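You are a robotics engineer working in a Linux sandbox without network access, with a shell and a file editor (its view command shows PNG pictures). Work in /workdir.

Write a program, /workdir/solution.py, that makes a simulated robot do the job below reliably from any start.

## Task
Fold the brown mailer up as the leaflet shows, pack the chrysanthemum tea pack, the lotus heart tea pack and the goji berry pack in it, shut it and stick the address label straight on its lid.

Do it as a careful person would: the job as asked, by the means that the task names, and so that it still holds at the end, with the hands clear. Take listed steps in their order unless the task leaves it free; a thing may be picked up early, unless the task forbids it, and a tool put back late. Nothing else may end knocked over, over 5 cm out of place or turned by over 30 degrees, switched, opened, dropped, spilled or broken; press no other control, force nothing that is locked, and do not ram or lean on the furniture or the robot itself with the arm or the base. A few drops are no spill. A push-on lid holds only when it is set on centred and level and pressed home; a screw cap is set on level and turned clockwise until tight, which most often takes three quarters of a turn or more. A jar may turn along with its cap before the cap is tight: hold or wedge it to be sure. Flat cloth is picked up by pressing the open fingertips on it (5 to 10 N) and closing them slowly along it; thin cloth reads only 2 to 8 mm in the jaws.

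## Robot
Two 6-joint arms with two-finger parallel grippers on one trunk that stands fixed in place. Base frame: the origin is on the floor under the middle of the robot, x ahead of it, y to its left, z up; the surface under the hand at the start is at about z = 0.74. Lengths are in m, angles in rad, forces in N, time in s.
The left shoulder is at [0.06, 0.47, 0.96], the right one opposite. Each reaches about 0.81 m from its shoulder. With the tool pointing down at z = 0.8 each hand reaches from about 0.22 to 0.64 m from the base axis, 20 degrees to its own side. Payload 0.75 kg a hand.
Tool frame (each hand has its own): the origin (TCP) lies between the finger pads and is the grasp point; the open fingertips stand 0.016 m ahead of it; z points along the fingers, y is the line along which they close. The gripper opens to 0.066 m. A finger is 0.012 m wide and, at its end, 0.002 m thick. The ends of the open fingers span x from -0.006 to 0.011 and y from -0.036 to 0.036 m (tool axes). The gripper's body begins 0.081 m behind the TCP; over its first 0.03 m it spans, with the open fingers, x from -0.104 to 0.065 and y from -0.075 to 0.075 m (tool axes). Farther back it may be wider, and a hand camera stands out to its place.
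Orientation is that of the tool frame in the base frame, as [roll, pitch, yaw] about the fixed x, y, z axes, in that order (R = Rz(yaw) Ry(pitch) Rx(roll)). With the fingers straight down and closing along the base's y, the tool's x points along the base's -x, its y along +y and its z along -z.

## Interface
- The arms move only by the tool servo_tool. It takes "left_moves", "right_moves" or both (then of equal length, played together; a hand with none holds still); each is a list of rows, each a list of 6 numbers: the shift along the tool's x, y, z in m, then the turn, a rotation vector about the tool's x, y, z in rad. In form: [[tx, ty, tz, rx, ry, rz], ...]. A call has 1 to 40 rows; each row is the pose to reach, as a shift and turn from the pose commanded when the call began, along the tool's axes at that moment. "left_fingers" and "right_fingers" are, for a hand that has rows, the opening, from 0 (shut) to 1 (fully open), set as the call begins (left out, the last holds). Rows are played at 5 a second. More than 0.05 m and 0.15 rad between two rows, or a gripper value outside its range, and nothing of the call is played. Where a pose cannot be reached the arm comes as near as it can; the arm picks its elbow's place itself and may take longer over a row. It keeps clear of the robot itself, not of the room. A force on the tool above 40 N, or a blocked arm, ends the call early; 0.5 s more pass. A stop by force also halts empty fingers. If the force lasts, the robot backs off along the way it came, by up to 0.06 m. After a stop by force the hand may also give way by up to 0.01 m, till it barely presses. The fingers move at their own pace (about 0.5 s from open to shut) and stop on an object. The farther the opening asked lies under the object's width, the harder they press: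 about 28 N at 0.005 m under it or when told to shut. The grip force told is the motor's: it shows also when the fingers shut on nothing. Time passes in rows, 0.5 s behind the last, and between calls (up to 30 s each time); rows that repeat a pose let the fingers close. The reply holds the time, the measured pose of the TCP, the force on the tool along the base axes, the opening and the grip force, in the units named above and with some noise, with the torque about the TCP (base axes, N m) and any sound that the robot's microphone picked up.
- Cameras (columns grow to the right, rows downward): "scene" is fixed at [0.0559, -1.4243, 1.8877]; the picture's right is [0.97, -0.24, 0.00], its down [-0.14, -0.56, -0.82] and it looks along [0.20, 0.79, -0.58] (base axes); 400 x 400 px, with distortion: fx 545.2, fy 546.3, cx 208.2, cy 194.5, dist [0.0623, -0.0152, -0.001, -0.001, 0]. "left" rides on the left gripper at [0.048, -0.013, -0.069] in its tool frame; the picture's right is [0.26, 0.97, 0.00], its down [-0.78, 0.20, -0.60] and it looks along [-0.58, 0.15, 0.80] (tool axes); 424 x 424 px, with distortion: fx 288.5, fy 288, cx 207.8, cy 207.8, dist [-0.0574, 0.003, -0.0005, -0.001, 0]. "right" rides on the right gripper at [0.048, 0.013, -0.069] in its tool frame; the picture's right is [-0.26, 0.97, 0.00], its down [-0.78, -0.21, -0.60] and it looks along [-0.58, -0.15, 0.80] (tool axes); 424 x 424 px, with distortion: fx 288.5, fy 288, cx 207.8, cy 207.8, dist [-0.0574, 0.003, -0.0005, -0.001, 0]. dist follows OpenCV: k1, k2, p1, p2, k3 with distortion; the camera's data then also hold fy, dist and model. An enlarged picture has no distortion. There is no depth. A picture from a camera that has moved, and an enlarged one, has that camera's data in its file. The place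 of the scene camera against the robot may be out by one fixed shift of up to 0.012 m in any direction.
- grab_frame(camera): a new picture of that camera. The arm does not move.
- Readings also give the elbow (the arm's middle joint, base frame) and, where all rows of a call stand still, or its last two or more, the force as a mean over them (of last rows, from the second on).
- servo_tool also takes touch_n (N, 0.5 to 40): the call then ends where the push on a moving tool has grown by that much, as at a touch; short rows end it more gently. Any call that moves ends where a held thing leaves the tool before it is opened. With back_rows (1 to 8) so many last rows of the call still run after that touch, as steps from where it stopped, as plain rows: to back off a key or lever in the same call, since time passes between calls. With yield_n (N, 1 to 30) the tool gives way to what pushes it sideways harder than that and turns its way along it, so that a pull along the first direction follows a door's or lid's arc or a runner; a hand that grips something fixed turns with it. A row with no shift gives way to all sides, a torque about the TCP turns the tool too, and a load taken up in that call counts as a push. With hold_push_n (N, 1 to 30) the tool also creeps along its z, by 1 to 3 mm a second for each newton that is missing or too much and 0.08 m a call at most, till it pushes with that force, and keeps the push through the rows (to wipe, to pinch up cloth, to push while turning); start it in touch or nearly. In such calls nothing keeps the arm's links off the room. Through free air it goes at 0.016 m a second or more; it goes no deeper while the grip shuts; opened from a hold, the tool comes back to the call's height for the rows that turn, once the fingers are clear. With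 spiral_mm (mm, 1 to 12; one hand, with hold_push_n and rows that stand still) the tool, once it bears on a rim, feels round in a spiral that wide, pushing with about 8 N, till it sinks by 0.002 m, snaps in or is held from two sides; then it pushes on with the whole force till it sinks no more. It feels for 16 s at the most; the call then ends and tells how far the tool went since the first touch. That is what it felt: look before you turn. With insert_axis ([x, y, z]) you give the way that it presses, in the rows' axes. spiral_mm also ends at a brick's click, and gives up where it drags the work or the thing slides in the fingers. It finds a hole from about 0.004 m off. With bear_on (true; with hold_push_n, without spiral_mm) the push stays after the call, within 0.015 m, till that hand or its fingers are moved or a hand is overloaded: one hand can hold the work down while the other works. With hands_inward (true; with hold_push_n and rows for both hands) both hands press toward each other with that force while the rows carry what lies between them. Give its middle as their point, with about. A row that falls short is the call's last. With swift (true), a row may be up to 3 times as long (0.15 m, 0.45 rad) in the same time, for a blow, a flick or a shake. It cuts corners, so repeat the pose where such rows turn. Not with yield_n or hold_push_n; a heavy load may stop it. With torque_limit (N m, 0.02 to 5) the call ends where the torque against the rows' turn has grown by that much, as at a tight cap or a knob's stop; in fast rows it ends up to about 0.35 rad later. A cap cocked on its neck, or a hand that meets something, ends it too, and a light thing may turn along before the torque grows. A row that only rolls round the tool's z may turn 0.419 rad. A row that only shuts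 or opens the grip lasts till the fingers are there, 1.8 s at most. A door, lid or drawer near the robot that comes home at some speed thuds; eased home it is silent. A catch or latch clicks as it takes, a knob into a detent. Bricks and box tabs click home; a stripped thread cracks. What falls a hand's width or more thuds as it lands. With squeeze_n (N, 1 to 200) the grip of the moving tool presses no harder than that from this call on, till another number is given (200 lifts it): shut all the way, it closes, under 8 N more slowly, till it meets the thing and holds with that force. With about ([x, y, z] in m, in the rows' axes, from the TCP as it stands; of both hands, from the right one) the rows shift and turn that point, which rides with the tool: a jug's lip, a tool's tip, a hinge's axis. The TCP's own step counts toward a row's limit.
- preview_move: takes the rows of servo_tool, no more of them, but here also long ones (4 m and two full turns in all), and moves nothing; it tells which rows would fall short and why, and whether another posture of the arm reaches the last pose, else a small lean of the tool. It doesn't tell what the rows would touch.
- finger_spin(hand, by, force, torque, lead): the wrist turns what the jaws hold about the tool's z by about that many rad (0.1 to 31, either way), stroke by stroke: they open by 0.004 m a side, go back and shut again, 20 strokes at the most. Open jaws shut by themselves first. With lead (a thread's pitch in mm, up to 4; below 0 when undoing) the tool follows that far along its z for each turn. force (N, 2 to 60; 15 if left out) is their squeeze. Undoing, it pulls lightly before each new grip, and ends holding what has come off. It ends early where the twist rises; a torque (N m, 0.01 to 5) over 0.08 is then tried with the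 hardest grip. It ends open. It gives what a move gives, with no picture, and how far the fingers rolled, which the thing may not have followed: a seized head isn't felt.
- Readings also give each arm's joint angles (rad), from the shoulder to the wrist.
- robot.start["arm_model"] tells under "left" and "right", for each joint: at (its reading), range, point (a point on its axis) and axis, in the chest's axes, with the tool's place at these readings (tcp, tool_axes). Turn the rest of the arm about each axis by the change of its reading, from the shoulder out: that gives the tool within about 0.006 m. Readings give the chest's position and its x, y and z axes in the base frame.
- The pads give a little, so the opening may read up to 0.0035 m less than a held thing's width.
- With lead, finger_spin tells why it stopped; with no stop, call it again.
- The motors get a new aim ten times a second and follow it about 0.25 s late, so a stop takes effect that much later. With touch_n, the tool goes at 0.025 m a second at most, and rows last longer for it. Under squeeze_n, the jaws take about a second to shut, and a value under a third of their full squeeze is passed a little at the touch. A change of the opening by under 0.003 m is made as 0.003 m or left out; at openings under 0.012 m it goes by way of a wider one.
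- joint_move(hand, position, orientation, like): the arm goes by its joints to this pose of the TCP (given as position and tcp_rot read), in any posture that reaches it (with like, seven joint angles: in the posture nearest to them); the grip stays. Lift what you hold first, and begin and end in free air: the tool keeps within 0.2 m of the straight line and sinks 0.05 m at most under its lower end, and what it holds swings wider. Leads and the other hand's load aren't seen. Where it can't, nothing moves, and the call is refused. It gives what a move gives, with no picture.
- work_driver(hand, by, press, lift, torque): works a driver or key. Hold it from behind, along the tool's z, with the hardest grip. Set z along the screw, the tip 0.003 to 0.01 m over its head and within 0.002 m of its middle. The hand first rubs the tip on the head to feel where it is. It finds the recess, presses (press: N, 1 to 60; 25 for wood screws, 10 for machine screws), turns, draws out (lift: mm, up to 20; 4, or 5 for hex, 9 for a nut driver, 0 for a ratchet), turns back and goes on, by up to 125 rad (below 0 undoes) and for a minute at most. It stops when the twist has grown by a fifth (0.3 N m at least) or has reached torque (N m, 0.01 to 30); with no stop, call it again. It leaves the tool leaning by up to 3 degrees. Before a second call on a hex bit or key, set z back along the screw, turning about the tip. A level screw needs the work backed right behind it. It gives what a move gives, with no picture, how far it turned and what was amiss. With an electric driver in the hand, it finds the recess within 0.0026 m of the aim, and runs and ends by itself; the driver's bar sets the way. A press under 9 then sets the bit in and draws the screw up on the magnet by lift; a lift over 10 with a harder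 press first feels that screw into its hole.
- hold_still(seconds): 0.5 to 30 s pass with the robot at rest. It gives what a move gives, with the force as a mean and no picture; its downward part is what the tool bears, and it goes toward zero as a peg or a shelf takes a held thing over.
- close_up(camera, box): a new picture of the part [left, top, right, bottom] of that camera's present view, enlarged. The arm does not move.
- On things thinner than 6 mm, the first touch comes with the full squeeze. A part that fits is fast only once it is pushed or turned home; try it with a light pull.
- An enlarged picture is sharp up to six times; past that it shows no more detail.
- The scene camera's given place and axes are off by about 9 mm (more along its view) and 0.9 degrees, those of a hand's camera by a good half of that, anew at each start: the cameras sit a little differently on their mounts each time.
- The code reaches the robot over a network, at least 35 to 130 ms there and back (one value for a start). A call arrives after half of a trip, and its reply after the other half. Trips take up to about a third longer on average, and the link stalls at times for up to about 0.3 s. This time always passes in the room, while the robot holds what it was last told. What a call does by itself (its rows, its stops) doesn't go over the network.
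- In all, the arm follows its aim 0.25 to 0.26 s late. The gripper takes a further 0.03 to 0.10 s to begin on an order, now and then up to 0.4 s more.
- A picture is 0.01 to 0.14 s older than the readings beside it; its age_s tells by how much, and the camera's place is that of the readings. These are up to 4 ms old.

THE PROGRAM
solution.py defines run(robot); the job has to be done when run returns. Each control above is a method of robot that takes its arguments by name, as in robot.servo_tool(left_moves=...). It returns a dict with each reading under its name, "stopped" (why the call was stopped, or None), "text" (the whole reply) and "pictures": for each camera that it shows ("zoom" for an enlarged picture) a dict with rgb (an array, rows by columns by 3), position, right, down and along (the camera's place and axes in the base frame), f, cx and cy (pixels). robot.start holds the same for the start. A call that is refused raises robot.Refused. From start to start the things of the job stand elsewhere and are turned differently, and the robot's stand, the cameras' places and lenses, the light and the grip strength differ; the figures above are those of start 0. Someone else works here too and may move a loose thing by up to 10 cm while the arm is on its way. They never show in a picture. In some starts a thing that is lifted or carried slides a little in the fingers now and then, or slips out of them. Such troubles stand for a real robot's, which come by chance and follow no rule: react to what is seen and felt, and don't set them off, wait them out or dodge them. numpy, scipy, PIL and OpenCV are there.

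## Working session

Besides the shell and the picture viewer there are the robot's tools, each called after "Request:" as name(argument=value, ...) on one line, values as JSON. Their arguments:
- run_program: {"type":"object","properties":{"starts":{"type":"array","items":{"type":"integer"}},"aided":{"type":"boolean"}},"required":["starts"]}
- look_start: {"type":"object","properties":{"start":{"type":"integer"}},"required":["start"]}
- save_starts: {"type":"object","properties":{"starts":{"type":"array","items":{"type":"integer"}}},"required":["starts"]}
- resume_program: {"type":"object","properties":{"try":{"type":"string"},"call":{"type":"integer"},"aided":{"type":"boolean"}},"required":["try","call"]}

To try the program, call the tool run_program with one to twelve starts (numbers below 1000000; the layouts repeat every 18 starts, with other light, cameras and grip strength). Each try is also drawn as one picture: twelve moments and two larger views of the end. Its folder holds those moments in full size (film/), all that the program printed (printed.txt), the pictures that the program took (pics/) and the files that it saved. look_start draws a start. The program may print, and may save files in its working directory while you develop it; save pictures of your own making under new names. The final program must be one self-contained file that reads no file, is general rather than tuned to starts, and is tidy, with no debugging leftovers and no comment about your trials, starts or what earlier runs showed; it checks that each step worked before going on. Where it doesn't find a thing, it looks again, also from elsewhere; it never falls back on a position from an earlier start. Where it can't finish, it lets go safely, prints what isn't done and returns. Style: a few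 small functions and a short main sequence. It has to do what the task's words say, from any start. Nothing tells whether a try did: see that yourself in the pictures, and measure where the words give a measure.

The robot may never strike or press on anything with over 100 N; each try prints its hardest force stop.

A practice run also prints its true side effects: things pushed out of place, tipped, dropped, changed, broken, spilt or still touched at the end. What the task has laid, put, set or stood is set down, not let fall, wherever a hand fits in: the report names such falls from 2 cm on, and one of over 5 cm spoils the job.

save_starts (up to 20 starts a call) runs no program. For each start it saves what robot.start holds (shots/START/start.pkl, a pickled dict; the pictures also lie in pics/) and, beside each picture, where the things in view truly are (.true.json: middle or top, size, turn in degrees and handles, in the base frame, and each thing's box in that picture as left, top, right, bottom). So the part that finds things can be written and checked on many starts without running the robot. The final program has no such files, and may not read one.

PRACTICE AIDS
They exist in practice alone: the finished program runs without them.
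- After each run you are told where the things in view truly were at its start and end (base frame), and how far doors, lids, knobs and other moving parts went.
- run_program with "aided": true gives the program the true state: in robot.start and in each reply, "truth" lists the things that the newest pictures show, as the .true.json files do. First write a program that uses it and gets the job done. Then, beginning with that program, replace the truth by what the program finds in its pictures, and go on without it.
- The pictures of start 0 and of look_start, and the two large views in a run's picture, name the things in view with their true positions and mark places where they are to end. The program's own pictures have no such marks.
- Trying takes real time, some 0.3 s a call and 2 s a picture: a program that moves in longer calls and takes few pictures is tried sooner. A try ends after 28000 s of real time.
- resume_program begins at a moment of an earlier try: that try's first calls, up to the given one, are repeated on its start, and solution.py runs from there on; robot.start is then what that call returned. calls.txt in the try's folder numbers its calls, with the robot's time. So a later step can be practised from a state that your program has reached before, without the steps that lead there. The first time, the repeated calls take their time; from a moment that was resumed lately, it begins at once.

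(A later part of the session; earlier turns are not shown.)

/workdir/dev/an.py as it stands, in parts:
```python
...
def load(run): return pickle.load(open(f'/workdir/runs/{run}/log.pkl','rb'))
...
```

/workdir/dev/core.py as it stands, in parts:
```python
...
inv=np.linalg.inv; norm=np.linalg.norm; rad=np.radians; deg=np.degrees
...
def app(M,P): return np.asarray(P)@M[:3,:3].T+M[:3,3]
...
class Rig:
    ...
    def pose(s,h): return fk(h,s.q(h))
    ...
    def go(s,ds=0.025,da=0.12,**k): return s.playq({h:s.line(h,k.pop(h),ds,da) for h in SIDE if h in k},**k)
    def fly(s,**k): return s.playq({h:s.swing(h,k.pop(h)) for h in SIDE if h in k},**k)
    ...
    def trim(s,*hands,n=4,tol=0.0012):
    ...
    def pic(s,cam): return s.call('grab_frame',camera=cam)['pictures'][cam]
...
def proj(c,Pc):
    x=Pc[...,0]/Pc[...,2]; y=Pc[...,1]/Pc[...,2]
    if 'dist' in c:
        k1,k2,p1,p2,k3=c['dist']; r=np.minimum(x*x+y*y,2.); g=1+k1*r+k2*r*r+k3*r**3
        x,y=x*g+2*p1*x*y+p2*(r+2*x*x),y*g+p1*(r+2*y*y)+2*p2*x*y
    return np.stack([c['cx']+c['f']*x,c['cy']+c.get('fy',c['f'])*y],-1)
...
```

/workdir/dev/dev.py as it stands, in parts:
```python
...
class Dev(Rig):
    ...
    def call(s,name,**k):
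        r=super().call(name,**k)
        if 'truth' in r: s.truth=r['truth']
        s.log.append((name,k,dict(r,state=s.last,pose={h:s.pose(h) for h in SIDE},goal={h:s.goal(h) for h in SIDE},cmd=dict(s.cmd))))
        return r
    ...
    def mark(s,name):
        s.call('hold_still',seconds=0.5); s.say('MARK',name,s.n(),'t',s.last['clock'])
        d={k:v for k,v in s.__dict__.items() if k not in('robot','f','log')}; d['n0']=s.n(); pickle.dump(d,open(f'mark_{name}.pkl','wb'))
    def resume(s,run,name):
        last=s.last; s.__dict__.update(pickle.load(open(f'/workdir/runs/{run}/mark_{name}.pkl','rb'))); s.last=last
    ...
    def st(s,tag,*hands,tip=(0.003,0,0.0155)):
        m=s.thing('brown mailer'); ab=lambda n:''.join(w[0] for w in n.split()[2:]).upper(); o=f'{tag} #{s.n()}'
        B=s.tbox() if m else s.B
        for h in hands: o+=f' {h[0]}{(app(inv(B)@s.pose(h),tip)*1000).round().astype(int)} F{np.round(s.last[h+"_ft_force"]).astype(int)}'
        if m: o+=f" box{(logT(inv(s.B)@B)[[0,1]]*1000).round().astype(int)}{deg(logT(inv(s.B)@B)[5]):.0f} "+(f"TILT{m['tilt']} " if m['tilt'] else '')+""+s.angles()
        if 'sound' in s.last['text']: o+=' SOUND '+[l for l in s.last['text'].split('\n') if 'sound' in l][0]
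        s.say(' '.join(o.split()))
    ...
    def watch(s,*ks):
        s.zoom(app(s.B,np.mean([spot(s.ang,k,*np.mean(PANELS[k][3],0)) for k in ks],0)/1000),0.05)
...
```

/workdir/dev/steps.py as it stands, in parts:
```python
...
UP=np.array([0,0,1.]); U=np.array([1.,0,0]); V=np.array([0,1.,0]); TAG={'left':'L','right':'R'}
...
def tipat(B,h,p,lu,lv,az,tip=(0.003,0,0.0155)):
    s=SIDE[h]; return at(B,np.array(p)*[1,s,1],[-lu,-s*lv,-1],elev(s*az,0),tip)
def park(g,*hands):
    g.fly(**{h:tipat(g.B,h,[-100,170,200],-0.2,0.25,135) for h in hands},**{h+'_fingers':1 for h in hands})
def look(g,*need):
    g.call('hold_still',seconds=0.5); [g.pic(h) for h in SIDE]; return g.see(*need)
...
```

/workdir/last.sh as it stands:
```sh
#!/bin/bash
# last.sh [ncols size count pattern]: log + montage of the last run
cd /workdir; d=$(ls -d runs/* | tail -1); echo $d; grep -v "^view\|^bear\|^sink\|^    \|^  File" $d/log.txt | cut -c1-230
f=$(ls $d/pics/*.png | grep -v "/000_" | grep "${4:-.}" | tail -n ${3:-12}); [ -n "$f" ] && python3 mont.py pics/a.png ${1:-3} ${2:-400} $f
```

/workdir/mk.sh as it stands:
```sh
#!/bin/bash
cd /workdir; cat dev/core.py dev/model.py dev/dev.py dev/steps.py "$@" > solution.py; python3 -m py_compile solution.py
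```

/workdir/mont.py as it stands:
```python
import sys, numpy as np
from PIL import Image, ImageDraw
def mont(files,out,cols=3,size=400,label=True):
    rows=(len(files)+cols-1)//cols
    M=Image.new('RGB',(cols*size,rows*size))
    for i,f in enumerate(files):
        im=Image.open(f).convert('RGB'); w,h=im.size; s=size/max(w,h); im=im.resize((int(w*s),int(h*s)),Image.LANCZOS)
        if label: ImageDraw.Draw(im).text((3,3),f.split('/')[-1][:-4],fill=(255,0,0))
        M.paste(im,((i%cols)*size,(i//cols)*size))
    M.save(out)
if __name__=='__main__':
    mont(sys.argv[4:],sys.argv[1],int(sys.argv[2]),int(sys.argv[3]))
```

```bash
cd /workdir && ./last.sh 3 450 3 "left\|right\|zoom" | tail -30; cat dev/plan.py; cat dev/viz.py | head -60
```

```text
runs/043_start3
ready #228 l[ -6 262 45] F[ 1 -1 2] box[0 0]0 back=83 bearR=-18 fearR=-19 front=87 lid=2 outerL=34 topL=2
up #230 l[ -6 141 106] F[-3 6 0] box[0 0]0 back=81 bearR=-18 fearL=89 fearR=-19 front=87 innerL=5 lid=3 outerL=84 topL=7
psi30 #232 l[ -5 118 110] F[-4 8 0] box[0 0]0 TILT1 back=82 bearR=-18 fearL=90 fearR=-19 front=85 innerL=8 lid=3 outerL=90 topL=11
psi60 #234 l[-4 99 94] F[-3 7 1] box[0 0]0 back=84 bearL=90 fearL=90 fearR=-19 front=87 innerL=13 outerL=90 topL=39
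psi90 #236 l[-3 84 71] F[-4 7 3] box[0 0]0 back=83 bearL=90 bearR=-18 fearL=90 fearR=-19 front=87 innerL=12 outerL=90 topL=73
psi115 w0.0558 #238 l[-3 77 53] F[-2 7 4] box[0 0]0 back=84 bearL=90 bearR=-18 fearL=90 fearR=-19 front=87 innerL=24 outerL=90 topL=87
psi135 w0.0518 #240 l[-5 78 32] F[ 2 -2 4] box[0 0]0 back=85 bearL=89 bearR=-18 fearL=89 fearR=-19 front=87 innerL=41 outerL=88 topL=92
psi155 w0.039 #242 l[-6 84 16] F[ 1 -4 4] box[0 0]0 back=85 bearL=90 bearR=-18 fearL=90 fearR=-19 front=87 innerL=57 outerL=90 topL=97
shut w0.0083 33.0 #244 l[-6 95 14] F[-3 4 19] box[ 1 -2]0 back=85 bearL=90 bearR=-18 fearL=90 fearR=-19 front=87 innerL=111 outerL=90 topL=69
shut w0.0081 #246 l[-6 96 14] F[ 2 -6 2] box[ 1 -2]0 back=85 bearL=90 bearR=-18 fearL=90 fearR=-19 front=87 innerL=111 outerL=90 topL=69
sq10 w0.0087 12.3 #250 l[-6 96 14] F[ 1 -3 3] box[ 1 -2]0 back=85 bearL=90 bearR=-18 fearL=90 fearR=-19 front=87 innerL=111 outerL=90 topL=69
sq6 w0.0089 7.8 #252 l[-6 96 14] F[ 1 -4 2] box[ 1 -2]0 back=85 bearL=90 bearR=-18 fearL=90 fearR=-19 front=87 innerL=111 outerL=90 topL=69
sq4 w0.0091 3.6 #254 l[-6 96 14] F[ 1 -4 1] box[ 1 -2]0 back=85 bearL=90 bearR=-18 fearL=90 fearR=-19 front=87 innerL=110 outerL=90 topL=70
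sq3 w0.0091 3.6 #256 l[-6 96 14] F[ 2 -3 2] box[ 1 -2]0 back=85 bearL=90 bearR=-18 fearL=90 fearR=-19 front=87 innerL=110 outerL=90 topL=70
free #258 box[0 0]0 back=85 bearR=-18 fearL=90 fearR=-19 front=87 innerL=109 outerL=90 topL=69
MARK sideL 266 t 348.6
"""fast offline clearance"""
from viz import *
from functools import lru_cache
UP=np.array([0,0,1.]); U=np.array([1.,0,0]); V=np.array([0,1.,0]); TAG={'left':'L','right':'R'}
def place(x,y,yaw=0): return T(Rz(rad(yaw)),[x,y,0.74])
@lru_cache(None)
def hulls(h,w):
    P=parts(h,w); out={}
    for k,v in P.items():
        E=np.unique(ConvexHull(v).equations.round(6),axis=0); out[k]=(E,v,surface(v,0.012))
    return out
def cloud(B,ang):
    F=frames(ang); P=[app(B@F[n],grid(n)) for n in PANELS]; return np.vstack(P),np.concatenate([[i]*len(p) for i,p in enumerate(P)])
PN=list(PANELS); ROOM=[265]
def gaps(B,ang,h,M,w=0.,other=None,C=None,tipfree=0.014):
    """sorted list (gap mm, what); points within tipfree of a finger tip are left out"""
    P,I=C or cloud(B,ang); Q=app(inv(M),P); out=[]
    keep=np.minimum(norm(Q-[0.003,w/2,0.0155],axis=1),norm(Q-[0.003,-w/2,0.0155],axis=1))>tipfree
    keep&=norm(Q-[0,0,-0.08],axis=1)<0.2; Q=Q[keep]; I=I[keep]
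    q=ik(h,M)
    if not okq(q): out.append((-50,'REACH'))
    else:
        wr=chain(h,q)[3]; out.append((min(60,(0.604-norm(wr-[0.06,SIDE[h]*0.47,0.96]))*1000),'reach'))
        if abs(q[4])<0.25: out.append((abs(q[4])*40,'sing'))
        out.append((min(60,(3.05-abs(q[5]))*100),'roll'))
    for k,(E,v,S) in hulls(h,round(w,3)).items():
        if len(Q):
            d=(Q@E[:,:3].T+E[:,3]).max(1); i=d.argmin(); out.append((d[i]*1000-1.5,f'{k[:4]}-{PN[I[i]]}'))
        W=app(M,S)
        if 'fing' in k: out.append((app(M,v[4:])[:,2].min()*1000-740,'fing-table'))
        else: out.append((W[:,2].min()*1000-740,k+'-table'))
        out.append((np.maximum(W[:,0]-0.16,W[:,2]-0.833).min()*1000-20,k+'-platform'))
        if ROOM:
            Wb=app(inv(B),W)*1000; out.append((np.maximum(ROOM[0]-np.abs(Wb[:,1]),Wb[:,2]-82).min(),k+'-feeder')); out.append((np.maximum(np.maximum(90-Wb[:,0],165-np.abs(Wb[:,1])),Wb[:,2]-25).min(),k+'-packs'))
        if other is not None:
            Wo=app(inv(other[0]),W); out+=[((Wo@Eo[:,:3].T+Eo[:,3]).max(1).min()*1000-15,f'{k[:4]}-OTHER.{ko[:4]}') for ko,(Eo,_,_) in hulls(OTHER[h],round(other[1],3)).items()]
    return sorted(out)
def show(tag,G,lim=12):
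    seen={}
    for d,k in G:
        if d<lim: seen.setdefault(k,d)
    print(tag,' '.join(f'{k}:{d:.0f}' for k,d in list(seen.items())[:6]) or f'ok {G[0][1]}:{G[0][0]:.0f}')
def lean(B,p,lu,lv,az,tip=(0.003,0,0.0155)):
    """tool whose body leans by lu, lv (tangents); x axis toward azimuth az"""
    return at(B,p,[-lu,-lv,-1],elev(az,0),tip)
def search(B,ang,h,p,w=0.,other=None,tip=(0.003,0,0.0155),azs=range(0,360,30),L=np.arange(-1,1.01,0.25),top=5,skip=()):
    C=cloud(B,ang); R=[]
    for az in azs:
        best=None
        for lu in L:
            for lv in L:
                M=lean(B,p,lu,lv,az,tip)
                if not okq(ik(h,M)): continue
                G=[g for g in gaps(B,ang,h,M,w,other,C) if not any(s in g[1] for s in skip)]; sc=min(d*(3 if k.startswith('fing') and d>0 else 1) for d,k in G)
                if best is None or sc>best[0]: best=(sc,az,lu,lv,G)
        if best: R.append(best)
    for sc,az,lu,lv,G in sorted(R,key=lambda r:-r[0])[:top]: show(f'  {sc:.0f} az{az} lu{lu:.2f} lv{lv:.2f}',G,20)
def score(G,k=2.5): return min(min(d*(k if n.startswith('fing') and d>0 else 1) for d,n in G),25)
def path_search(B,keys,h,w=0.,other=None,tip=(0.003,0,0.0155),azs=range(0,360,30),L=np.arange(-.9,.91,.3),top=3,skip=()):
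    """keys: list of (ang,p)"""
    R=[]; Cs=[cloud(B,k[0]) for k in keys]
    for az in azs:
        row=[]
        for (ang,p,*sk),C in zip(keys,Cs):
            def f(lu,lv):
                M=lean(B,p,lu,lv,az,tip)
                if not okq(ik(h,M)) or np.hypot(lu,lv)>1.1: return -99,lu,lv,[]
                G=[g for g in gaps(B,ang,h,M,w,other,C) if not any(s in g[1] for s in list(skip)+sk)]; return score(G)-0.5*np.hypot(lu,lv),lu,lv,G
            b=max((f(a,c) for a in L for c in L),key=lambda r:r[0])
            for d in (0.15,0.07): b=max([b]+[f(b[1]+i*d,b[2]+j*d) for i in (-1,0,1) for j in (-1,0,1) if i or j],key=lambda r:r[0])
            row.append(b)
        R.append((min(b[0] for b in row),az,row))
    for sc,az,row in sorted(R,key=lambda r:-r[0])[:top]:
        print(f'az{az} {sc:.0f}')
        for b in row: show(f'   {b[0]:.0f} ({b[1]:.2f},{b[2]:.2f})',b[3][:3],20)
def _cand(a):
    B,ang,p,h,w,other,tip,azs,LU,LV,skip=a; C=cloud(B,ang); out=[]
    for az in azs:
        for lu in LU:
            for lv in LV:
                if np.hypot(lu,lv)>2.1: continue
                t=tip(tool([-lu,-lv,-1],elev(az,0)),ang) if callable(tip) else tip; M=lean(B,p,lu,lv,az,t); q=ik(h,M)
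                if not okq(q,0.15) or q[4]<0.3: continue
                G=[g for g in gaps(B,ang,h,M,w,other,C) if not any(s in g[1] for s in skip)]; out.append((score(G),az,lu,lv,q,G[:4],M))
    return out
def dp(B,keys,h,w=0.,other=None,tip=(0.003,0,0.0155),azs=range(-30,301,30),LU=np.arange(-.8,.81,.2),LV=np.arange(-.4,1.01,.2),skip=(),cap=12,turn=4.,top=2):
    """keys: (ang,p,*skip). best chain of (az,lu,lv)"""
    from multiprocessing import Pool
    global _tip
    with Pool(2) as P: S=P.map(_cand,[(B,k[0],k[1],h,w,other,tip,azs,LU,LV,tuple(skip)+tuple(k[2:])) for k in keys])
    pen=lambda c:np.array([max(0,cap-x[0])**2/10 for x in c]); cost=pen(S[0]); back=[]
    for a,b in zip(S,S[1:]):
        D=np.array([x[4] for x in a])[:,None]-np.array([x[4] for x in b])[None]; t=cost[:,None]+turn*(D[...,3:]**2).sum(-1); back.append(t.argmin(0)); cost=t.min(0)+pen(b)
    used=[]
    for i in np.argsort(cost):
        ch=[i]
        for bk in back[::-1]: ch.append(bk[ch[-1]])
        ch=[S[j][k] for j,k in enumerate(ch[::-1])]
        if any(abs(ch[0][1]-u[0])<50 and abs(ch[-1][1]-u[1])<50 for u in used): continue
        used.append((ch[0][1],ch[-1][1])); print(f'cost {cost[i]:.1f}')
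        for c in ch: show(f'   az{c[1]} ({c[2]:.1f},{c[3]:.1f})',c[5],15)
        if len(used)>=top: break
import sys; sys.path.insert(0,'/workdir/dev')
from core import *
exec(open('/workdir/dev/model.py').read())
from scipy.spatial import ConvexHull, cKDTree
np.set_printoptions(precision=2,suppress=True,linewidth=200)
def bx(x,y,z): return np.array([[a,b,c] for a in x for b in y for c in z],float)
def parts(h,w):
    w=w*500; P={}
    for s in (1,-1):
        P['finger%d'%s]=np.vstack([bx([-2,8],[s*w,s*(w+2)],[15.5]),bx([-27,22],[s*(w+7),s*(w+33)],[-55]),bx([-27,22],[s*(w+7),s*(w+35)],[-81])])
    P['rail']=bx([-28,25],[-75,75],[-111,-81]); P['motor']=bx([-40,35],[-38,38],[-165,-111]); P['wrist']=bx([-30,30],[-30,30],[-215,-165])
    P['d405']=bx([-104,-28],[-24,24],[-135,-85]); P['cam']=bx([42,66],[-SIDE[h]*15-12,-SIDE[h]*15+12],[-95,-66])
    return {k:v/1000 for k,v in P.items()}
def solids(h,M,w,q=None):
    S={k:app(M,v) for k,v in parts(h,w).items()}
    if q is not None:
        _,sh,el,wr=chain(h,q); R=tool(wr-el,[0.01,0,1]); S['forearm']=app(T(R,el),bx([-.025,.025],[-.03,.03],[0,0.3]))
    return S
def surface(V,step=0.005):
    out=[V]
    for t in ConvexHull(V).simplices:
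        a,b,c=V[t]; n=int(max(norm(a-b),norm(a-c),norm(b-c))/step)+1; i,j=np.mgrid[:n+1,:n+1]; k=i+j<=n
        out.append(a+np.outer(i[k]/n,b-a)+np.outer(j[k]/n,c-a))
    return np.vstack(out)
_G={}
def grid(name,step=3):
    if name not in _G:
        P=np.array(PANELS[name][3],np.float32); lo=P.min(0); hi=P.max(0)
        G=[(u,v) for u in np.arange(lo[0],hi[0],step*2) for v in np.arange(lo[1],hi[1],step*2) if cv2.pointPolygonTest(P,(float(u),float(v)),False)>=0]
        for a,b in zip(P,np.roll(P,1,0)): G+=list(np.linspace(a,b,int(norm(a-b)/2)+2))
        _G[name]=np.c_[np.array(G),np.full(len(G),1.5)]/1000
    return _G[name]
def sdist(V,P):
    E=ConvexHull(V).equations; return (P@E[:,:3].T+E[:,3]).max(1).min()
def clear(B,ang,hands,lim=0.008):
    """list of near things: hands={h:(M,w)}"""
    F=frames(ang); out=[]; S={}
    for h,(M,w) in hands.items():
        q=ik(h,M)
        if not okq(q): out.append(f'{h[0]}:REACH {q}'); q=None
        elif abs(q[4])<0.2: out.append(f'{h[0]}:sing{q[4]:.2f}')
        S[h]=solids(h,M,w,q)
        for k,V in S[h].items():
            for n in PANELS:
                d=sdist(V,app(B@F[n],grid(n)))-0.0015
                if d<(0.003 if 'fing' in k else lim): out.append(f'{h[0]}.{k}-{n}:{d*1000:.0f}')
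            z=V[:,2].min()-0.74
            if z<(0 if 'fing' in k else lim): out.append(f'{h[0]}.{k}-table:{z*1000:.0f}')
            P=surface(V,0.02); d=np.maximum(P[:,0]-0.16,P[:,2]-0.833).min()
            if d<0.02 and k!='forearm': out.append(f'{h[0]}.{k}-platform:{d*1000:.0f}')
    if len(S)==2:
        best=min((sdist(V,surface(U,0.01)),a,b) for a,V in S['left'].items() for b,U in S['right'].items())
        if best[0]<0.03: out.append(f'hands {best[1]}-{best[2]}:{best[0]*1000:.0f}')
    return out
def render(B,ang,hands,eye,look=(0,0,0.05),f=700,n=400):
    C=B@T(tool(np.array(look)-eye,np.cross(np.array(look)-eye,[0,0,1])),eye); c=dict(f=f,cx=n/2,cy=n/2); im=np.full((n,n,3),200,np.uint8); F=frames(ang); tri=[]
    for name in PANELS: tri.append((app(B@F[name],np.c_[PANELS[name][3],np.full(len(PANELS[name][3]),1.5)]/1000),(220,180,110)))
    for h,(M,w) in hands.items():
        q=ik(h,M)
        for V in solids(h,M,w,q).values(): tri+=[(V[t],(90,90,160) if h=='left' else (160,90,90)) for t in ConvexHull(V).simplices]
```

View /workdir/pics/a.png

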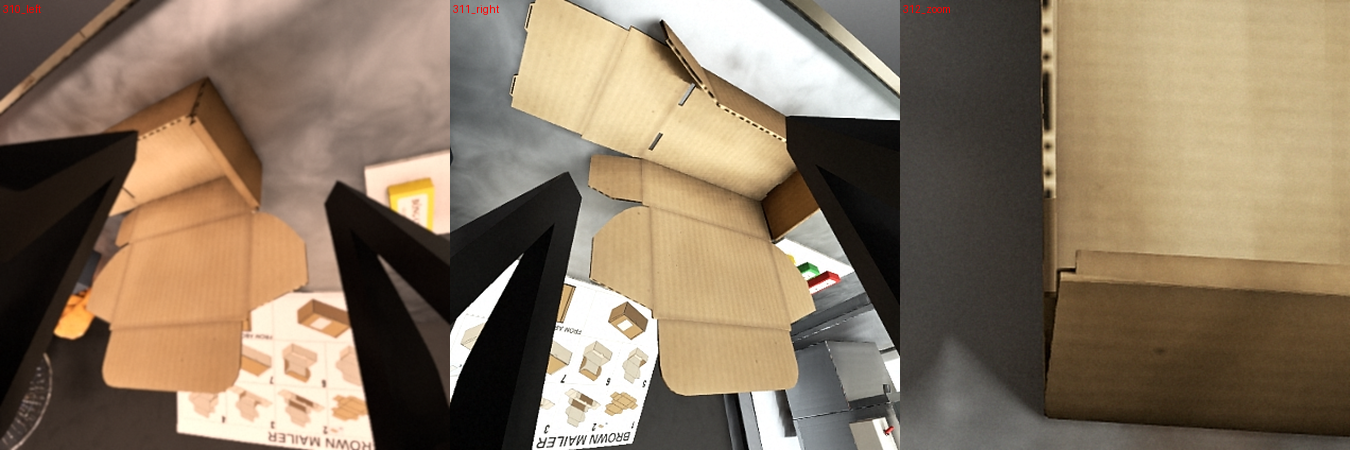

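```bash
cd /workdir
cat > dev/e.py <<'E'
def main(g):
    g.resume('043_start3','sideL'); h='left'; B=g.B
    key=lambda z,u=15:tipat(B,h,[u,93,z],-0.17,0,0)
    g.fly(left=key(150),left_fingers=0); g.go(left=key(80)); g.trim(h); g.st('ready',h)
    g.go(ds=0.004,left=key(70))
    for f in (3,6,10,15,20):
        g.go(left=[(key(68),-f*UP)]*2); t=g.last['text']; g.st(f'f{f}',h); g.watch('outerL','topL','innerL'); g.st('   ',h)
    g.go(left=[key(72),key(150)]); park(g,h); look(g); g.watch('outerL','topL','innerL'); g.st('free'); g.mark('sideL')
E
./mk.sh dev/e.py; sed -i 's/\\|^    \\|/\\|^     \\|/' last.sh
```

```text
(no output)
```

Request:
resume_program(try="043_start3", call=266, aided=true)

```text
start 3: the program ran to its end; ended at 372 s after 25 calls; force stops 0; side effects: none; picture: runs/044_start3/film.png
truly, at the start (base frame, m): brown mailer middle [0.328, -0.001, 0.741], turned -94.0 degrees; chrysanthemum tea pack middle [0.521, 0.203, 0.756], turned -4.0 degrees; brown mailer inside top [0.332, -0.001, 0.743], turned -94.0 degrees; lotus heart tea pack middle [0.532, 0.29, 0.756], turned -11.0 degrees; goji berry pack middle [0.543, 0.378, 0.756], turned -5.0 degrees; address label middle [0.382, -0.39, 0.815], turned -79.0 degrees; brown mailer left inner wall middle [0.34, 0.201, 0.742], turned to -0.0 degrees (shut 90.0, open 0.0); brown mailer left wall top middle [0.338, 0.165, 0.742], turned to -0.0 degrees (shut 90.0, open 0.0); brown mailer left outer wall middle [0.336, 0.13, 0.741], turned to 0.0 degrees (shut 90.0, open 0.0); brown mailer right front ear middle [0.23, -0.117, 0.741], turned to -0.0 degrees (shut 90.0, open 0.0); brown mailer right outer wall middle [0.32, -0.132, 0.741], turned to 0.0 degrees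 (shut 90.0, open 0.0); brown mailer front wall middle [0.237, 0.005, 0.741], turned to 0.0 degrees (shut 90.0, open 0.0); brown mailer right wall top middle [0.318, -0.168, 0.741], turned to -0.0 degrees (shut 90.0, open 0.0); brown mailer left back ear middle [0.425, 0.114, 0.741], turned to 0.0 degrees (shut 90.0, open 0.0); brown mailer left front ear middle [0.245, 0.125, 0.741], turned to -0.0 degrees (shut 90.0, open 0.0); brown mailer right inner wall middle [0.316, -0.203, 0.741], turned to -0.0 degrees (shut 90.0, open 0.0)
truly, at the end (base frame, m): brown mailer middle [0.327, -0.034, 0.741], turned -91.0 degrees; chrysanthemum tea pack middle [0.521, 0.203, 0.756], turned -4.0 degrees; brown mailer inside top [0.331, -0.034, 0.743], turned -91.0 degrees; lotus heart tea pack middle [0.532, 0.29, 0.756], turned -11.0 degrees; goji berry pack middle [0.543, 0.378, 0.756], turned -5.0 degrees; address label middle [0.382, -0.39, 0.815], turned -79.0 degrees; brown mailer right front ear middle [0.255, -0.153, 0.772], turned to -18.6 degrees (shut 90.0, open 0.0); brown mailer left wall top middle [0.329, 0.061, 0.808], turned to 69.6 degrees (shut 90.0, open 0.0); brown mailer right lid wing middle [0.393, -0.147, 0.864], turned to 0.6 degrees (shut 90.0, open 0.0); brown mailer left lid wing middle [0.397, 0.076, 0.864], turned to 1.3 degrees (shut 90.0, open 0.0); brown mailer left front ear middle [0.294, 0.062, 0.774], turned to 89.5 degrees (shut 90.0, open 0.0); brown mailer left outer wall middle [0.329, 0.064, 0.774], turned to 89.8 degrees (shut 90.0, open 0.0); brown mailer left inner wall middle [0.329, 0.057, 0.777], turned to 108.9 degrees (shut 90.0, open 0.0); brown mailer right wall top middle [0.324, -0.201, 0.742], turned to 0.1 degrees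 (shut 90.0, open 0.0); brown mailer right inner wall middle [0.323, -0.236, 0.742], turned to -0.1 degrees (shut 90.0, open 0.0); brown mailer right outer wall middle [0.324, -0.165, 0.741], turned to -0.0 degrees (shut 90.0, open 0.0)
truly, parts that move: brown mailer left inner wall turns from 90 (shut) to 0 (open) degrees: -0 at the start, -0 to 111.2 on the way, 108.9 at the end; brown mailer left wall top turns from 90 (shut) to 0 (open) degrees: -0 at the start, -0 to 96.6 on the way, 69.6 at the end; brown mailer left outer wall turns from 90 (shut) to 0 (open) degrees: 0 at the start, 0 to 90.4 on the way, 89.8 at the end; brown mailer right front ear turns from 90 (shut) to 0 (open) degrees: -0 at the start, -18.6 to -0 on the way, -18.6 at the end; brown mailer right outer wall turns from 90 (shut) to 0 (open) degrees: 0 at the start, 0 to 1 on the way, -0 at the end; brown mailer front wall turns from 90 (shut) to 0 (open) degrees: 0 at the start, 0 to 86.6 on the way, 86.5 at the end; brown mailer right wall top turns from 90 (shut) to 0 (open) degrees: -0 at the start, -0 to 0.1 on the way, 0.1 at the end; brown mailer left back ear turns from 90 (shut) to 0 (open) degrees: 0 at the start, 0 to 90.3 on the way, 89.5 at the end
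```

```bash
cd /workdir && ./last.sh 3 450 3 "left\|right\|zoom" | tail -30
```

```text
runs/044_start3
ready #272 l[14 93 81] F[ 3 -7 -1] box[0 0]0 back=86 bearL=90 fearL=90 front=86 innerL=109 outerL=90 topL=69
f3 #274 l[16 94 71] F[ 0 -3 13] box[0 0]0 back=86 bearL=90 fearL=90 front=86 innerL=109 outerL=90 topL=70
#275 l[16 94 71] F[ 0 -3 13] box[0 0]0 back=86 bearL=90 fearL=90 front=86 innerL=109 outerL=90 topL=70
f6 #276 l[16 94 71] F[ 2 -3 17] box[0 0]0 back=86 bearL=90 fearL=90 front=86 innerL=109 outerL=90 topL=70
#277 l[16 94 71] F[ 2 -3 17] box[0 0]0 back=86 bearL=90 fearL=90 front=86 innerL=109 outerL=90 topL=70
f10 #278 l[16 94 71] F[ 2 -3 18] box[0 0]0 back=86 bearL=90 fearL=90 front=86 innerL=109 outerL=90 topL=70
#279 l[16 94 71] F[ 2 -3 18] box[0 0]0 back=86 bearL=90 fearL=90 front=86 innerL=109 outerL=90 topL=70
f15 #280 l[16 94 70] F[ 1 -2 22] box[0 0]0 back=86 bearL=90 fearL=90 front=86 innerL=109 outerL=90 topL=70
#281 l[16 94 70] F[ 1 -2 22] box[0 0]0 back=86 bearL=90 fearL=90 front=86 innerL=109 outerL=90 topL=70
f20 #282 l[16 94 70] F[ 1 -4 27] box[0 0]0 back=86 bearL=90 fearL=90 front=86 innerL=108 outerL=90 topL=70
#283 l[16 94 70] F[ 1 -4 27] box[0 0]0 back=86 bearL=90 fearL=90 front=86 innerL=108 outerL=90 topL=70
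free #290 box[0 0]0 back=86 fearL=90 fearR=-19 front=86 innerL=109 outerL=90 topL=70
MARK sideL 291 t 372.1
```

```bash
cd /workdir && cat >> dev/dev.py <<'E'
def peek(g,h,P,half):
    c=g.pic(h); p=app(inv(g.pose(h)@g.mount[h]),P); u,v=proj(c,p); r=min(half*c['f']/p[2],199); u=np.clip(u,r,423-r); v=np.clip(v,r,423-r)
    return g.call('close_up',camera=h,box=[u-r,v-r,u+r,v+r])['pictures']['zoom']
E
cat > dev/e.py <<'E'
def main(g):
    g.resume('044_start3','sideL'); h='left'; B=g.B
    key=lambda z,u=-5:tipat(B,h,[u,95,z],-0.17,0,0)
    g.fly(left=key(150),left_fingers=0.4); g.go(left=key(40)); g.trim(h); g.st('ready',h); peek(g,'right',app(B,[0,0.09,0.01]),0.06)
    for f in (5,10,16):
        g.go(left=[key(40)]*6,left_fingers=0,squeeze_n=f); g.watch('outerL','topL','innerL'); g.st(f'sq {g.last["left_gripper_force"]} {g.last["left_width"]}',h)
        g.go(ds=0.004,left=[key(12)]); g.st('down',h); g.watch('outerL','topL','innerL'); g.st('.',h); peek(g,'right',app(B,[0,0.09,0.01]),0.06)
        g.go(left=[key(12)]*2+[key(40)],left_fingers=0.3); g.watch('outerL','topL','innerL'); g.st('open',h)
    g.go(left=[key(72),key(150)],squeeze_n=200); park(g,h); look(g); g.watch('outerL','topL','innerL'); g.st('free'); g.mark('sideL')
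E
./mk.sh dev/e.py
```

```text
(no output)
```

Request:
resume_program(try="044_start3", call=291, aided=true)

```text
start 3: the program ran to its end; ended at 412 s after 40 calls; force stops 0; side effects: none; picture: runs/045_start3/film.png
truly, at the start (base frame, m): brown mailer middle [0.328, -0.001, 0.741], turned -94.0 degrees; chrysanthemum tea pack middle [0.521, 0.203, 0.756], turned -4.0 degrees; brown mailer inside top [0.332, -0.001, 0.743], turned -94.0 degrees; lotus heart tea pack middle [0.532, 0.29, 0.756], turned -11.0 degrees; goji berry pack middle [0.543, 0.378, 0.756], turned -5.0 degrees; address label middle [0.382, -0.39, 0.815], turned -79.0 degrees; brown mailer left inner wall middle [0.34, 0.201, 0.742], turned to -0.0 degrees (shut 90.0, open 0.0); brown mailer left wall top middle [0.338, 0.165, 0.742], turned to -0.0 degrees (shut 90.0, open 0.0); brown mailer left outer wall middle [0.336, 0.13, 0.741], turned to 0.0 degrees (shut 90.0, open 0.0); brown mailer right front ear middle [0.23, -0.117, 0.741], turned to -0.0 degrees (shut 90.0, open 0.0); brown mailer right outer wall middle [0.32, -0.132, 0.741], turned to 0.0 degrees (shut 90.0, open 0.0); brown mailer front wall middle [0.237, 0.005, 0.741], turned to 0.0 degrees (shut 90.0, open 0.0); brown mailer right wall top middle [0.318, -0.168, 0.741], turned to -0.0 degrees (shut 90.0, open 0.0); brown mailer left back ear middle [0.425, 0.114, 0.741], turned to 0.0 degrees (shut 90.0, open 0.0); brown mailer left front ear middle [0.245, 0.125, 0.741], turned to -0.0 degrees (shut 90.0, open 0.0); brown mailer right inner wall middle [0.316, -0.203, 0.741], turned to -0.0 degrees (shut 90.0, open 0.0)
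truly, at the end (base frame, m): brown mailer middle [0.337, -0.034, 0.741], turned -92.0 degrees; chrysanthemum tea pack middle [0.521, 0.203, 0.756], turned -4.0 degrees; brown mailer inside top [0.341, -0.034, 0.743], turned -92.0 degrees; lotus heart tea pack middle [0.532, 0.29, 0.756], turned -11.0 degrees; goji berry pack middle [0.543, 0.378, 0.756], turned -5.0 degrees; address label middle [0.382, -0.39, 0.815], turned -79.0 degrees; brown mailer left wall top middle [0.34, 0.062, 0.807], turned to 80.4 degrees (shut 90.0, open 0.0); brown mailer left front ear middle [0.306, 0.062, 0.774], turned to 89.5 degrees (shut 90.0, open 0.0); brown mailer left outer wall middle [0.34, 0.065, 0.774], turned to 89.6 degrees (shut 90.0, open 0.0); brown mailer right front ear middle [0.265, -0.151, 0.772], turned to -18.5 degrees (shut 90.0, open 0.0); brown mailer left lid wing middle [0.403, 0.076, 0.864], turned to 1.3 degrees (shut 90.0, open 0.0); brown mailer left inner wall middle [0.34, 0.058, 0.776], turned to 98.9 degrees (shut 90.0, open 0.0); brown mailer right lid wing middle [0.396, -0.147, 0.864], turned to 0.6 degrees (shut 90.0, open 0.0); brown mailer left back ear middle [0.373, 0.06, 0.774], turned to 89.5 degrees (shut 90.0, open 0.0); brown mailer front wall middle [0.277, -0.032, 0.774], turned to 88.0 degrees (shut 90.0, open 0.0); brown mailer right wall top middle [0.332, -0.2, 0.742], turned to 0.1 degrees (shut 90.0, open 0.0)
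truly, parts that move: brown mailer left inner wall turns from 90 (shut) to 0 (open) degrees: -0 at the start, -0 to 110.1 on the way, 98.9 at the end; brown mailer left wall top turns from 90 (shut) to 0 (open) degrees: -0 at the start, -0 to 80.4 on the way, 80.4 at the end; brown mailer left outer wall turns from 90 (shut) to 0 (open) degrees: 0 at the start, 0 to 90.4 on the way, 89.6 at the end; brown mailer right front ear turns from 90 (shut) to 0 (open) degrees: -0 at the start, -18.6 to -0 on the way, -18.5 at the end; brown mailer right outer wall turns from 90 (shut) to 0 (open) degrees: 0 at the start, 0 to 0 on the way, -0 at the end; brown mailer front wall turns from 90 (shut) to 0 (open) degrees: 0 at the start, 0 to 88 on the way, 88 at the end; brown mailer right wall top turns from 90 (shut) to 0 (open) degrees: -0 at the start, -0 to 0.1 on the way, 0.1 at the end; brown mailer left back ear turns from 90 (shut) to 0 (open) degrees: 0 at the start, 0 to 90 on the way, 89.5 at the end
```

```bash
cd /workdir && ./last.sh 4 400 12 "zoom" | tail -30
```

```text
runs/045_start3
ready #297 l[-5 92 41] F[ 2 -2 2] box[0 0]0 back=86 bearL=90 fearL=90 fearR=-19 front=86 innerL=109 outerL=90 topL=70
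sq 13.8 0.0086 #301 l[-5 96 40] F[ 0 -1 7] box[ 0 -3]0 back=86 bearL=90 fearL=90 fearR=-19 front=86 innerL=110 outerL=90 topL=70
down #302 l[-4 95 34] F[-4 7 24] box[ 3 -8]0 back=86 bearL=90 fearL=90 fearR=-19 front=87 innerL=100 outerL=90 topL=80
. #303 l[-4 95 34] F[-4 7 24] box[ 3 -8]0 back=86 bearL=90 fearL=90 fearR=-19 front=87 innerL=100 outerL=90 topL=80
open #307 l[-11 100 40] F[ 1 -3 -3] box[ 3 -8]0 back=87 bearL=90 fearL=90 fearR=-19 front=88 innerL=100 outerL=90 topL=80
sq 10.0 0.0089 #309 l[-11 95 42] F[ 4 -6 1] box[ 4 -3]0 back=88 bearL=90 fearL=90 fearR=-19 front=88 innerL=100 outerL=90 topL=80
down #310 l[-10 95 29] F[-3 3 18] box[ 7 -7]0 back=88 bearL=90 fearL=90 fearR=-18 front=88 innerL=100 outerL=90 topL=80
. #311 l[-10 95 29] F[-3 3 18] box[ 7 -7]0 back=88 bearL=90 fearL=90 fearR=-18 front=88 innerL=100 outerL=90 topL=80
open #315 l[-14 99 37] F[-1 0 -3] box[ 6 -5]0 back=88 bearL=90 fearL=90 fearR=-18 front=88 innerL=100 outerL=90 topL=80
sq 20.2 0.0086 #317 l[-14 96 39] F[ 0 -1 0] box[ 7 -3]0 back=88 bearL=90 fearL=90 fearR=-18 front=88 innerL=100 outerL=90 topL=80
down #318 l[-13 95 37] F[-7 6 28] box[ 11 -10]0 back=88 bearL=90 fearL=90 fearR=-18 front=88 innerL=100 outerL=90 topL=80
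. #319 l[-13 95 37] F[-7 6 28] box[ 11 -10]0 back=88 bearL=90 fearL=90 fearR=-18 front=88 innerL=100 outerL=90 topL=80
open #323 l[-13 96 37] F[-1 3 0] box[ 11 -10]0 back=88 bearL=90 fearL=90 fearR=-18 front=88 innerL=99 outerL=90 topL=80
free #330 box[0 0]0 back=89 bearL=90 fearL=90 fearR=-18 front=88 innerL=99 lid=-2 outerL=90 topL=80
MARK sideL 331 t 411.6
```

```bash
cd /workdir && cat > dev/e.py <<'E'
def main(g):
    g.resume('045_start3','sideL'); h='left'; B=g.B
    key=lambda z,u=5:tipat(B,h,[u,92,z],-0.17,0,0)
    g.fly(left=key(150),left_fingers=0); g.go(left=key(80)); g.trim(h); g.st('ready',h)
    g.go(ds=0.004,left=key(71))
    for f in (1,4,8,14,20):
        g.go(left=[(key(68),-f*UP)]*2); t=g.last['text']; g.st(f'f{f}',h); g.watch('outerL','topL','innerL'); g.st('   ',h)
    g.go(left=[key(72),key(150)]); park(g,h); look(g); g.watch('outerL','topL','innerL'); g.st('free'); g.mark('sideL')
E
./mk.sh dev/e.py
```

```text
(no output)
```

Request:
resume_program(try="045_start3", call=331, aided=true)

```text
start 3: the program ran to its end; ended at 422 s after 7 calls; force stops 1, the hardest at 42 N; side effects: none; picture: runs/046_start3/film.png
truly, at the start (base frame, m): brown mailer middle [0.328, -0.001, 0.741], turned -94.0 degrees; chrysanthemum tea pack middle [0.521, 0.203, 0.756], turned -4.0 degrees; brown mailer inside top [0.332, -0.001, 0.743], turned -94.0 degrees; lotus heart tea pack middle [0.532, 0.29, 0.756], turned -11.0 degrees; goji berry pack middle [0.543, 0.378, 0.756], turned -5.0 degrees; address label middle [0.382, -0.39, 0.815], turned -79.0 degrees; brown mailer left inner wall middle [0.34, 0.201, 0.742], turned to -0.0 degrees (shut 90.0, open 0.0); brown mailer left wall top middle [0.338, 0.165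, 0.742], turned to -0.0 degrees (shut 90.0, open 0.0); brown mailer left outer wall middle [0.336, 0.13, 0.741], turned to 0.0 degrees (shut 90.0, open 0.0); brown mailer right front ear middle [0.23, -0.117, 0.741], turned to -0.0 degrees (shut 90.0, open 0.0); brown mailer right outer wall middle [0.32, -0.132, 0.741], turned to 0.0 degrees (shut 90.0, open 0.0); brown mailer front wall middle [0.237, 0.005, 0.741], turned to 0.0 degrees (shut 90.0, open 0.0); brown mailer right wall top middle [0.318, -0.168, 0.741], turned to -0.0 degrees (shut 90.0, open 0.0); brown mailer left back ear middle [0.425, 0.114, 0.741], turned to 0.0 degrees (shut 90.0, open 0.0); brown mailer left front ear middle [0.245, 0.125, 0.741], turned to -0.0 degrees (shut 90.0, open 0.0); brown mailer right inner wall middle [0.316, -0.203, 0.741], turned to -0.0 degrees (shut 90.0, open 0.0)
truly, at the end (base frame, m): brown mailer middle [0.343, -0.045, 0.741], turned -92.0 degrees; chrysanthemum tea pack middle [0.521, 0.203, 0.756], turned -4.0 degrees; brown mailer inside top [0.347, -0.045, 0.743], turned -92.0 degrees; lotus heart tea pack middle [0.532, 0.29, 0.756], turned -11.0 degrees; goji berry pack middle [0.543, 0.378, 0.756], turned -5.0 degrees; address label middle [0.382, -0.39, 0.815], turned -79.0 degrees; brown mailer left wall top middle [0.347, 0.051, 0.806], turned to 92.9 degrees (shut 90.0, open 0.0); brown mailer left outer wall middle [0.347, 0.054, 0.774], turned to 89.6 degrees (shut 90.0, open 0.0); brown mailer left inner wall middle [0.347, 0.047, 0.774], turned to 86.5 degrees (shut 90.0, open 0.0); brown mailer left front ear middle [0.313, 0.052, 0.774], turned to 89.5 degrees (shut 90.0, open 0.0); brown mailer left back ear middle [0.38, 0.049, 0.773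], turned to 89.5 degrees (shut 90.0, open 0.0); brown mailer left lid wing middle [0.41, 0.064, 0.864], turned to 1.3 degrees (shut 90.0, open 0.0); brown mailer lid middle [0.406, -0.047, 0.864], turned to -0.0 degrees (shut 90.0, open 0.0); brown mailer front wall middle [0.283, -0.042, 0.774], turned to 88.0 degrees (shut 90.0, open 0.0); brown mailer back wall middle [0.403, -0.047, 0.774], turned to 88.2 degrees (shut 90.0, open 0.0); brown mailer tuck flap middle [0.409, -0.047, 0.95], turned to -0.2 degrees (shut 90.0, open 0.0)
truly, parts that move: brown mailer left inner wall turns from 90 (shut) to 0 (open) degrees: -0 at the start, -0 to 110.1 on the way, 86.5 at the end; brown mailer left wall top turns from 90 (shut) to 0 (open) degrees: -0 at the start, -0 to 93.9 on the way, 92.9 at the end; brown mailer left outer wall turns from 90 (shut) to 0 (open) degrees: 0 at the start, 0 to 90.4 on the way, 89.6 at the end; brown mailer right front ear turns from 90 (shut) to 0 (open) degrees: -0 at the start, -18.6 to -0 on the way, -18.5 at the end; brown mailer right outer wall turns from 90 (shut) to 0 (open) degrees: 0 at the start, 0 to 0 on the way, -0 at the end; brown mailer front wall turns from 90 (shut) to 0 (open) degrees: 0 at the start, 0 to 88 on the way, 88 at the end; brown mailer right wall top turns from 90 (shut) to 0 (open) degrees: -0 at the start, -0 to 0.1 on the way, 0.1 at the end; brown mailer left back ear turns from 90 (shut) to 0 (open) degrees: 0 at the start, 0 to 90.1 on the way, 89.5 at the end
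```

```bash
cd /workdir && ./last.sh 4 400 12 "zoom" | tail -30; python3 mont.py pics/a.png 4 400 $(ls runs/045_start3/pics/*zoom.png | head -8)
```

```text
runs/046_start3
ready #337 l[ 5 94 69] F[ 4 -2 13] box[ 6 -9]0 back=88 bearL=90 fearL=90 front=88 innerL=86 outerL=90 topL=94
STOP stopped in row 3 (left hand): the force on the tool passed its limit at 42 N (the readings are from after the stop); the commanded pose is now the measured one
Traceback (most recent call last):
<run_path>.Stopped: stopped in row 3 (left hand): the force on the tool passed its limit at 42 N (the readings are from after the stop); the commanded pose is now the measured one
ls: cannot access 'runs/046_start3/pics/*.png': No such file or directory
```

View /workdir/pics/a.png

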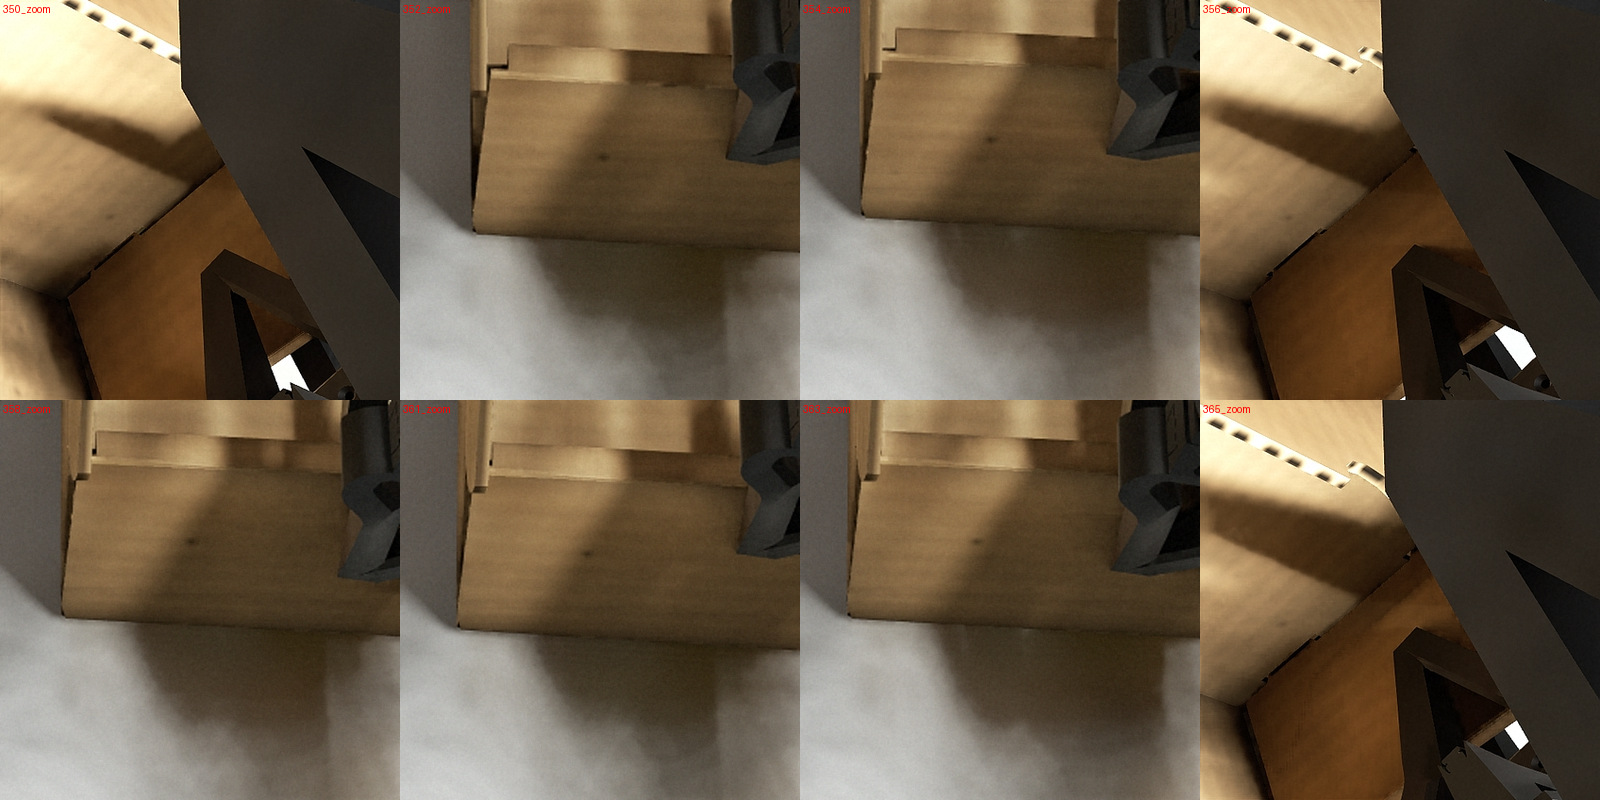

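```bash
cd /workdir && cat > dev/lg.py <<'E'
import pickle,sys,numpy as np,glob
np.set_printoptions(precision=1,suppress=True,linewidth=200)
d=sys.argv[1] if len(sys.argv)>1 else sorted(glob.glob('runs/*'))[-1]
L=pickle.load(open(d+'/log.pkl','rb')); h=sys.argv[2] if len(sys.argv)>2 else 'left'
for i,(n,k,r) in enumerate(L[1:],1):
    if n in('servo_tool','hold_still'):
        print(i,n[:5],len(k.get(h+'_moves',[])),r['pose'][h][:3,3]*1000,'err',(r['pose'][h][:3,3]-r['goal'][h][:3,3])*1000,'cmd',(r['cmd'][h][:3,3]-r['goal'][h][:3,3])*1000,r['state'][h+'_ft_force'],[l for l in r['text'].split('\n') if 'sound' in l.lower() or 'click' in l.lower()])
E
python3 dev/lg.py; python3 - <<'E'
import pickle,numpy as np
np.set_printoptions(precision=1,suppress=True,linewidth=200)
for r in ('043','044','045'): print(pickle.load(open(f'/workdir/runs/{r}_start3/mark_sideL.pkl','rb'))['lag']['left']*1000)
E
grep -il "click" runs/04[3-6]*/*.txt
```

```text
1 servo 19 [339.7  69.1 859.1] err [107.2 -71.4 -96.6] cmd [-5.  -2.6  9.8] [-4.0, 6.1, -0.7] []
2 servo 3 [350.4  55.3 823.3] err [  5.7  -6.1 -81.5] cmd [-3.9 -5.   4.6] [-6.6, 7.8, 30.4] []
3 servo 1 [350.6  55.3 823. ] err [  5.9  -6.1 -11.8] cmd [-4.4 -4.4  3. ] [-6.2, 8.2, 37.8] []
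4 servo 1 [350.4  55.3 823.1] err [  5.7  -6.1 -11.7] cmd [-3.8 -5.6  5.1] [-4.6, 8.0, 22.3] []
5 servo 1 [350.3  55.3 823.2] err [  5.6  -6.1 -11.6] cmd [-4.3 -7.9 10.5] [5.3, -3.8, 14.8] []
6 servo 1 [350.3  55.4 823.2] err [  5.6  -6.  -11.6] cmd [ -3.2 -11.5  27.1] [3.6, -2.2, 13.0] []
7 servo 3 [349.9  55.  824. ] err [  5.2  -6.4 -10.8] cmd [ -3.9 -12.2  28.5] [-1.5, 2.0, -0.9] []
[[  0.  -14.2  -4.7   0.  -11.5  -5.5]
 [ -0.3  -3.3   0.7   9.   -3.7  -3.4]]
[[ -0.4 -19.9   3.3  -0.4  -8.8  -5.5]
 [ -3.1 -16.1   7.    9.  -11.1  -3.5]]
[[  4.8 -13.3  -0.5  -1.8  -1.7  -5.5]
 [ -2.1 -10.5 -10.3   9.   -4.5   1.9]]
```

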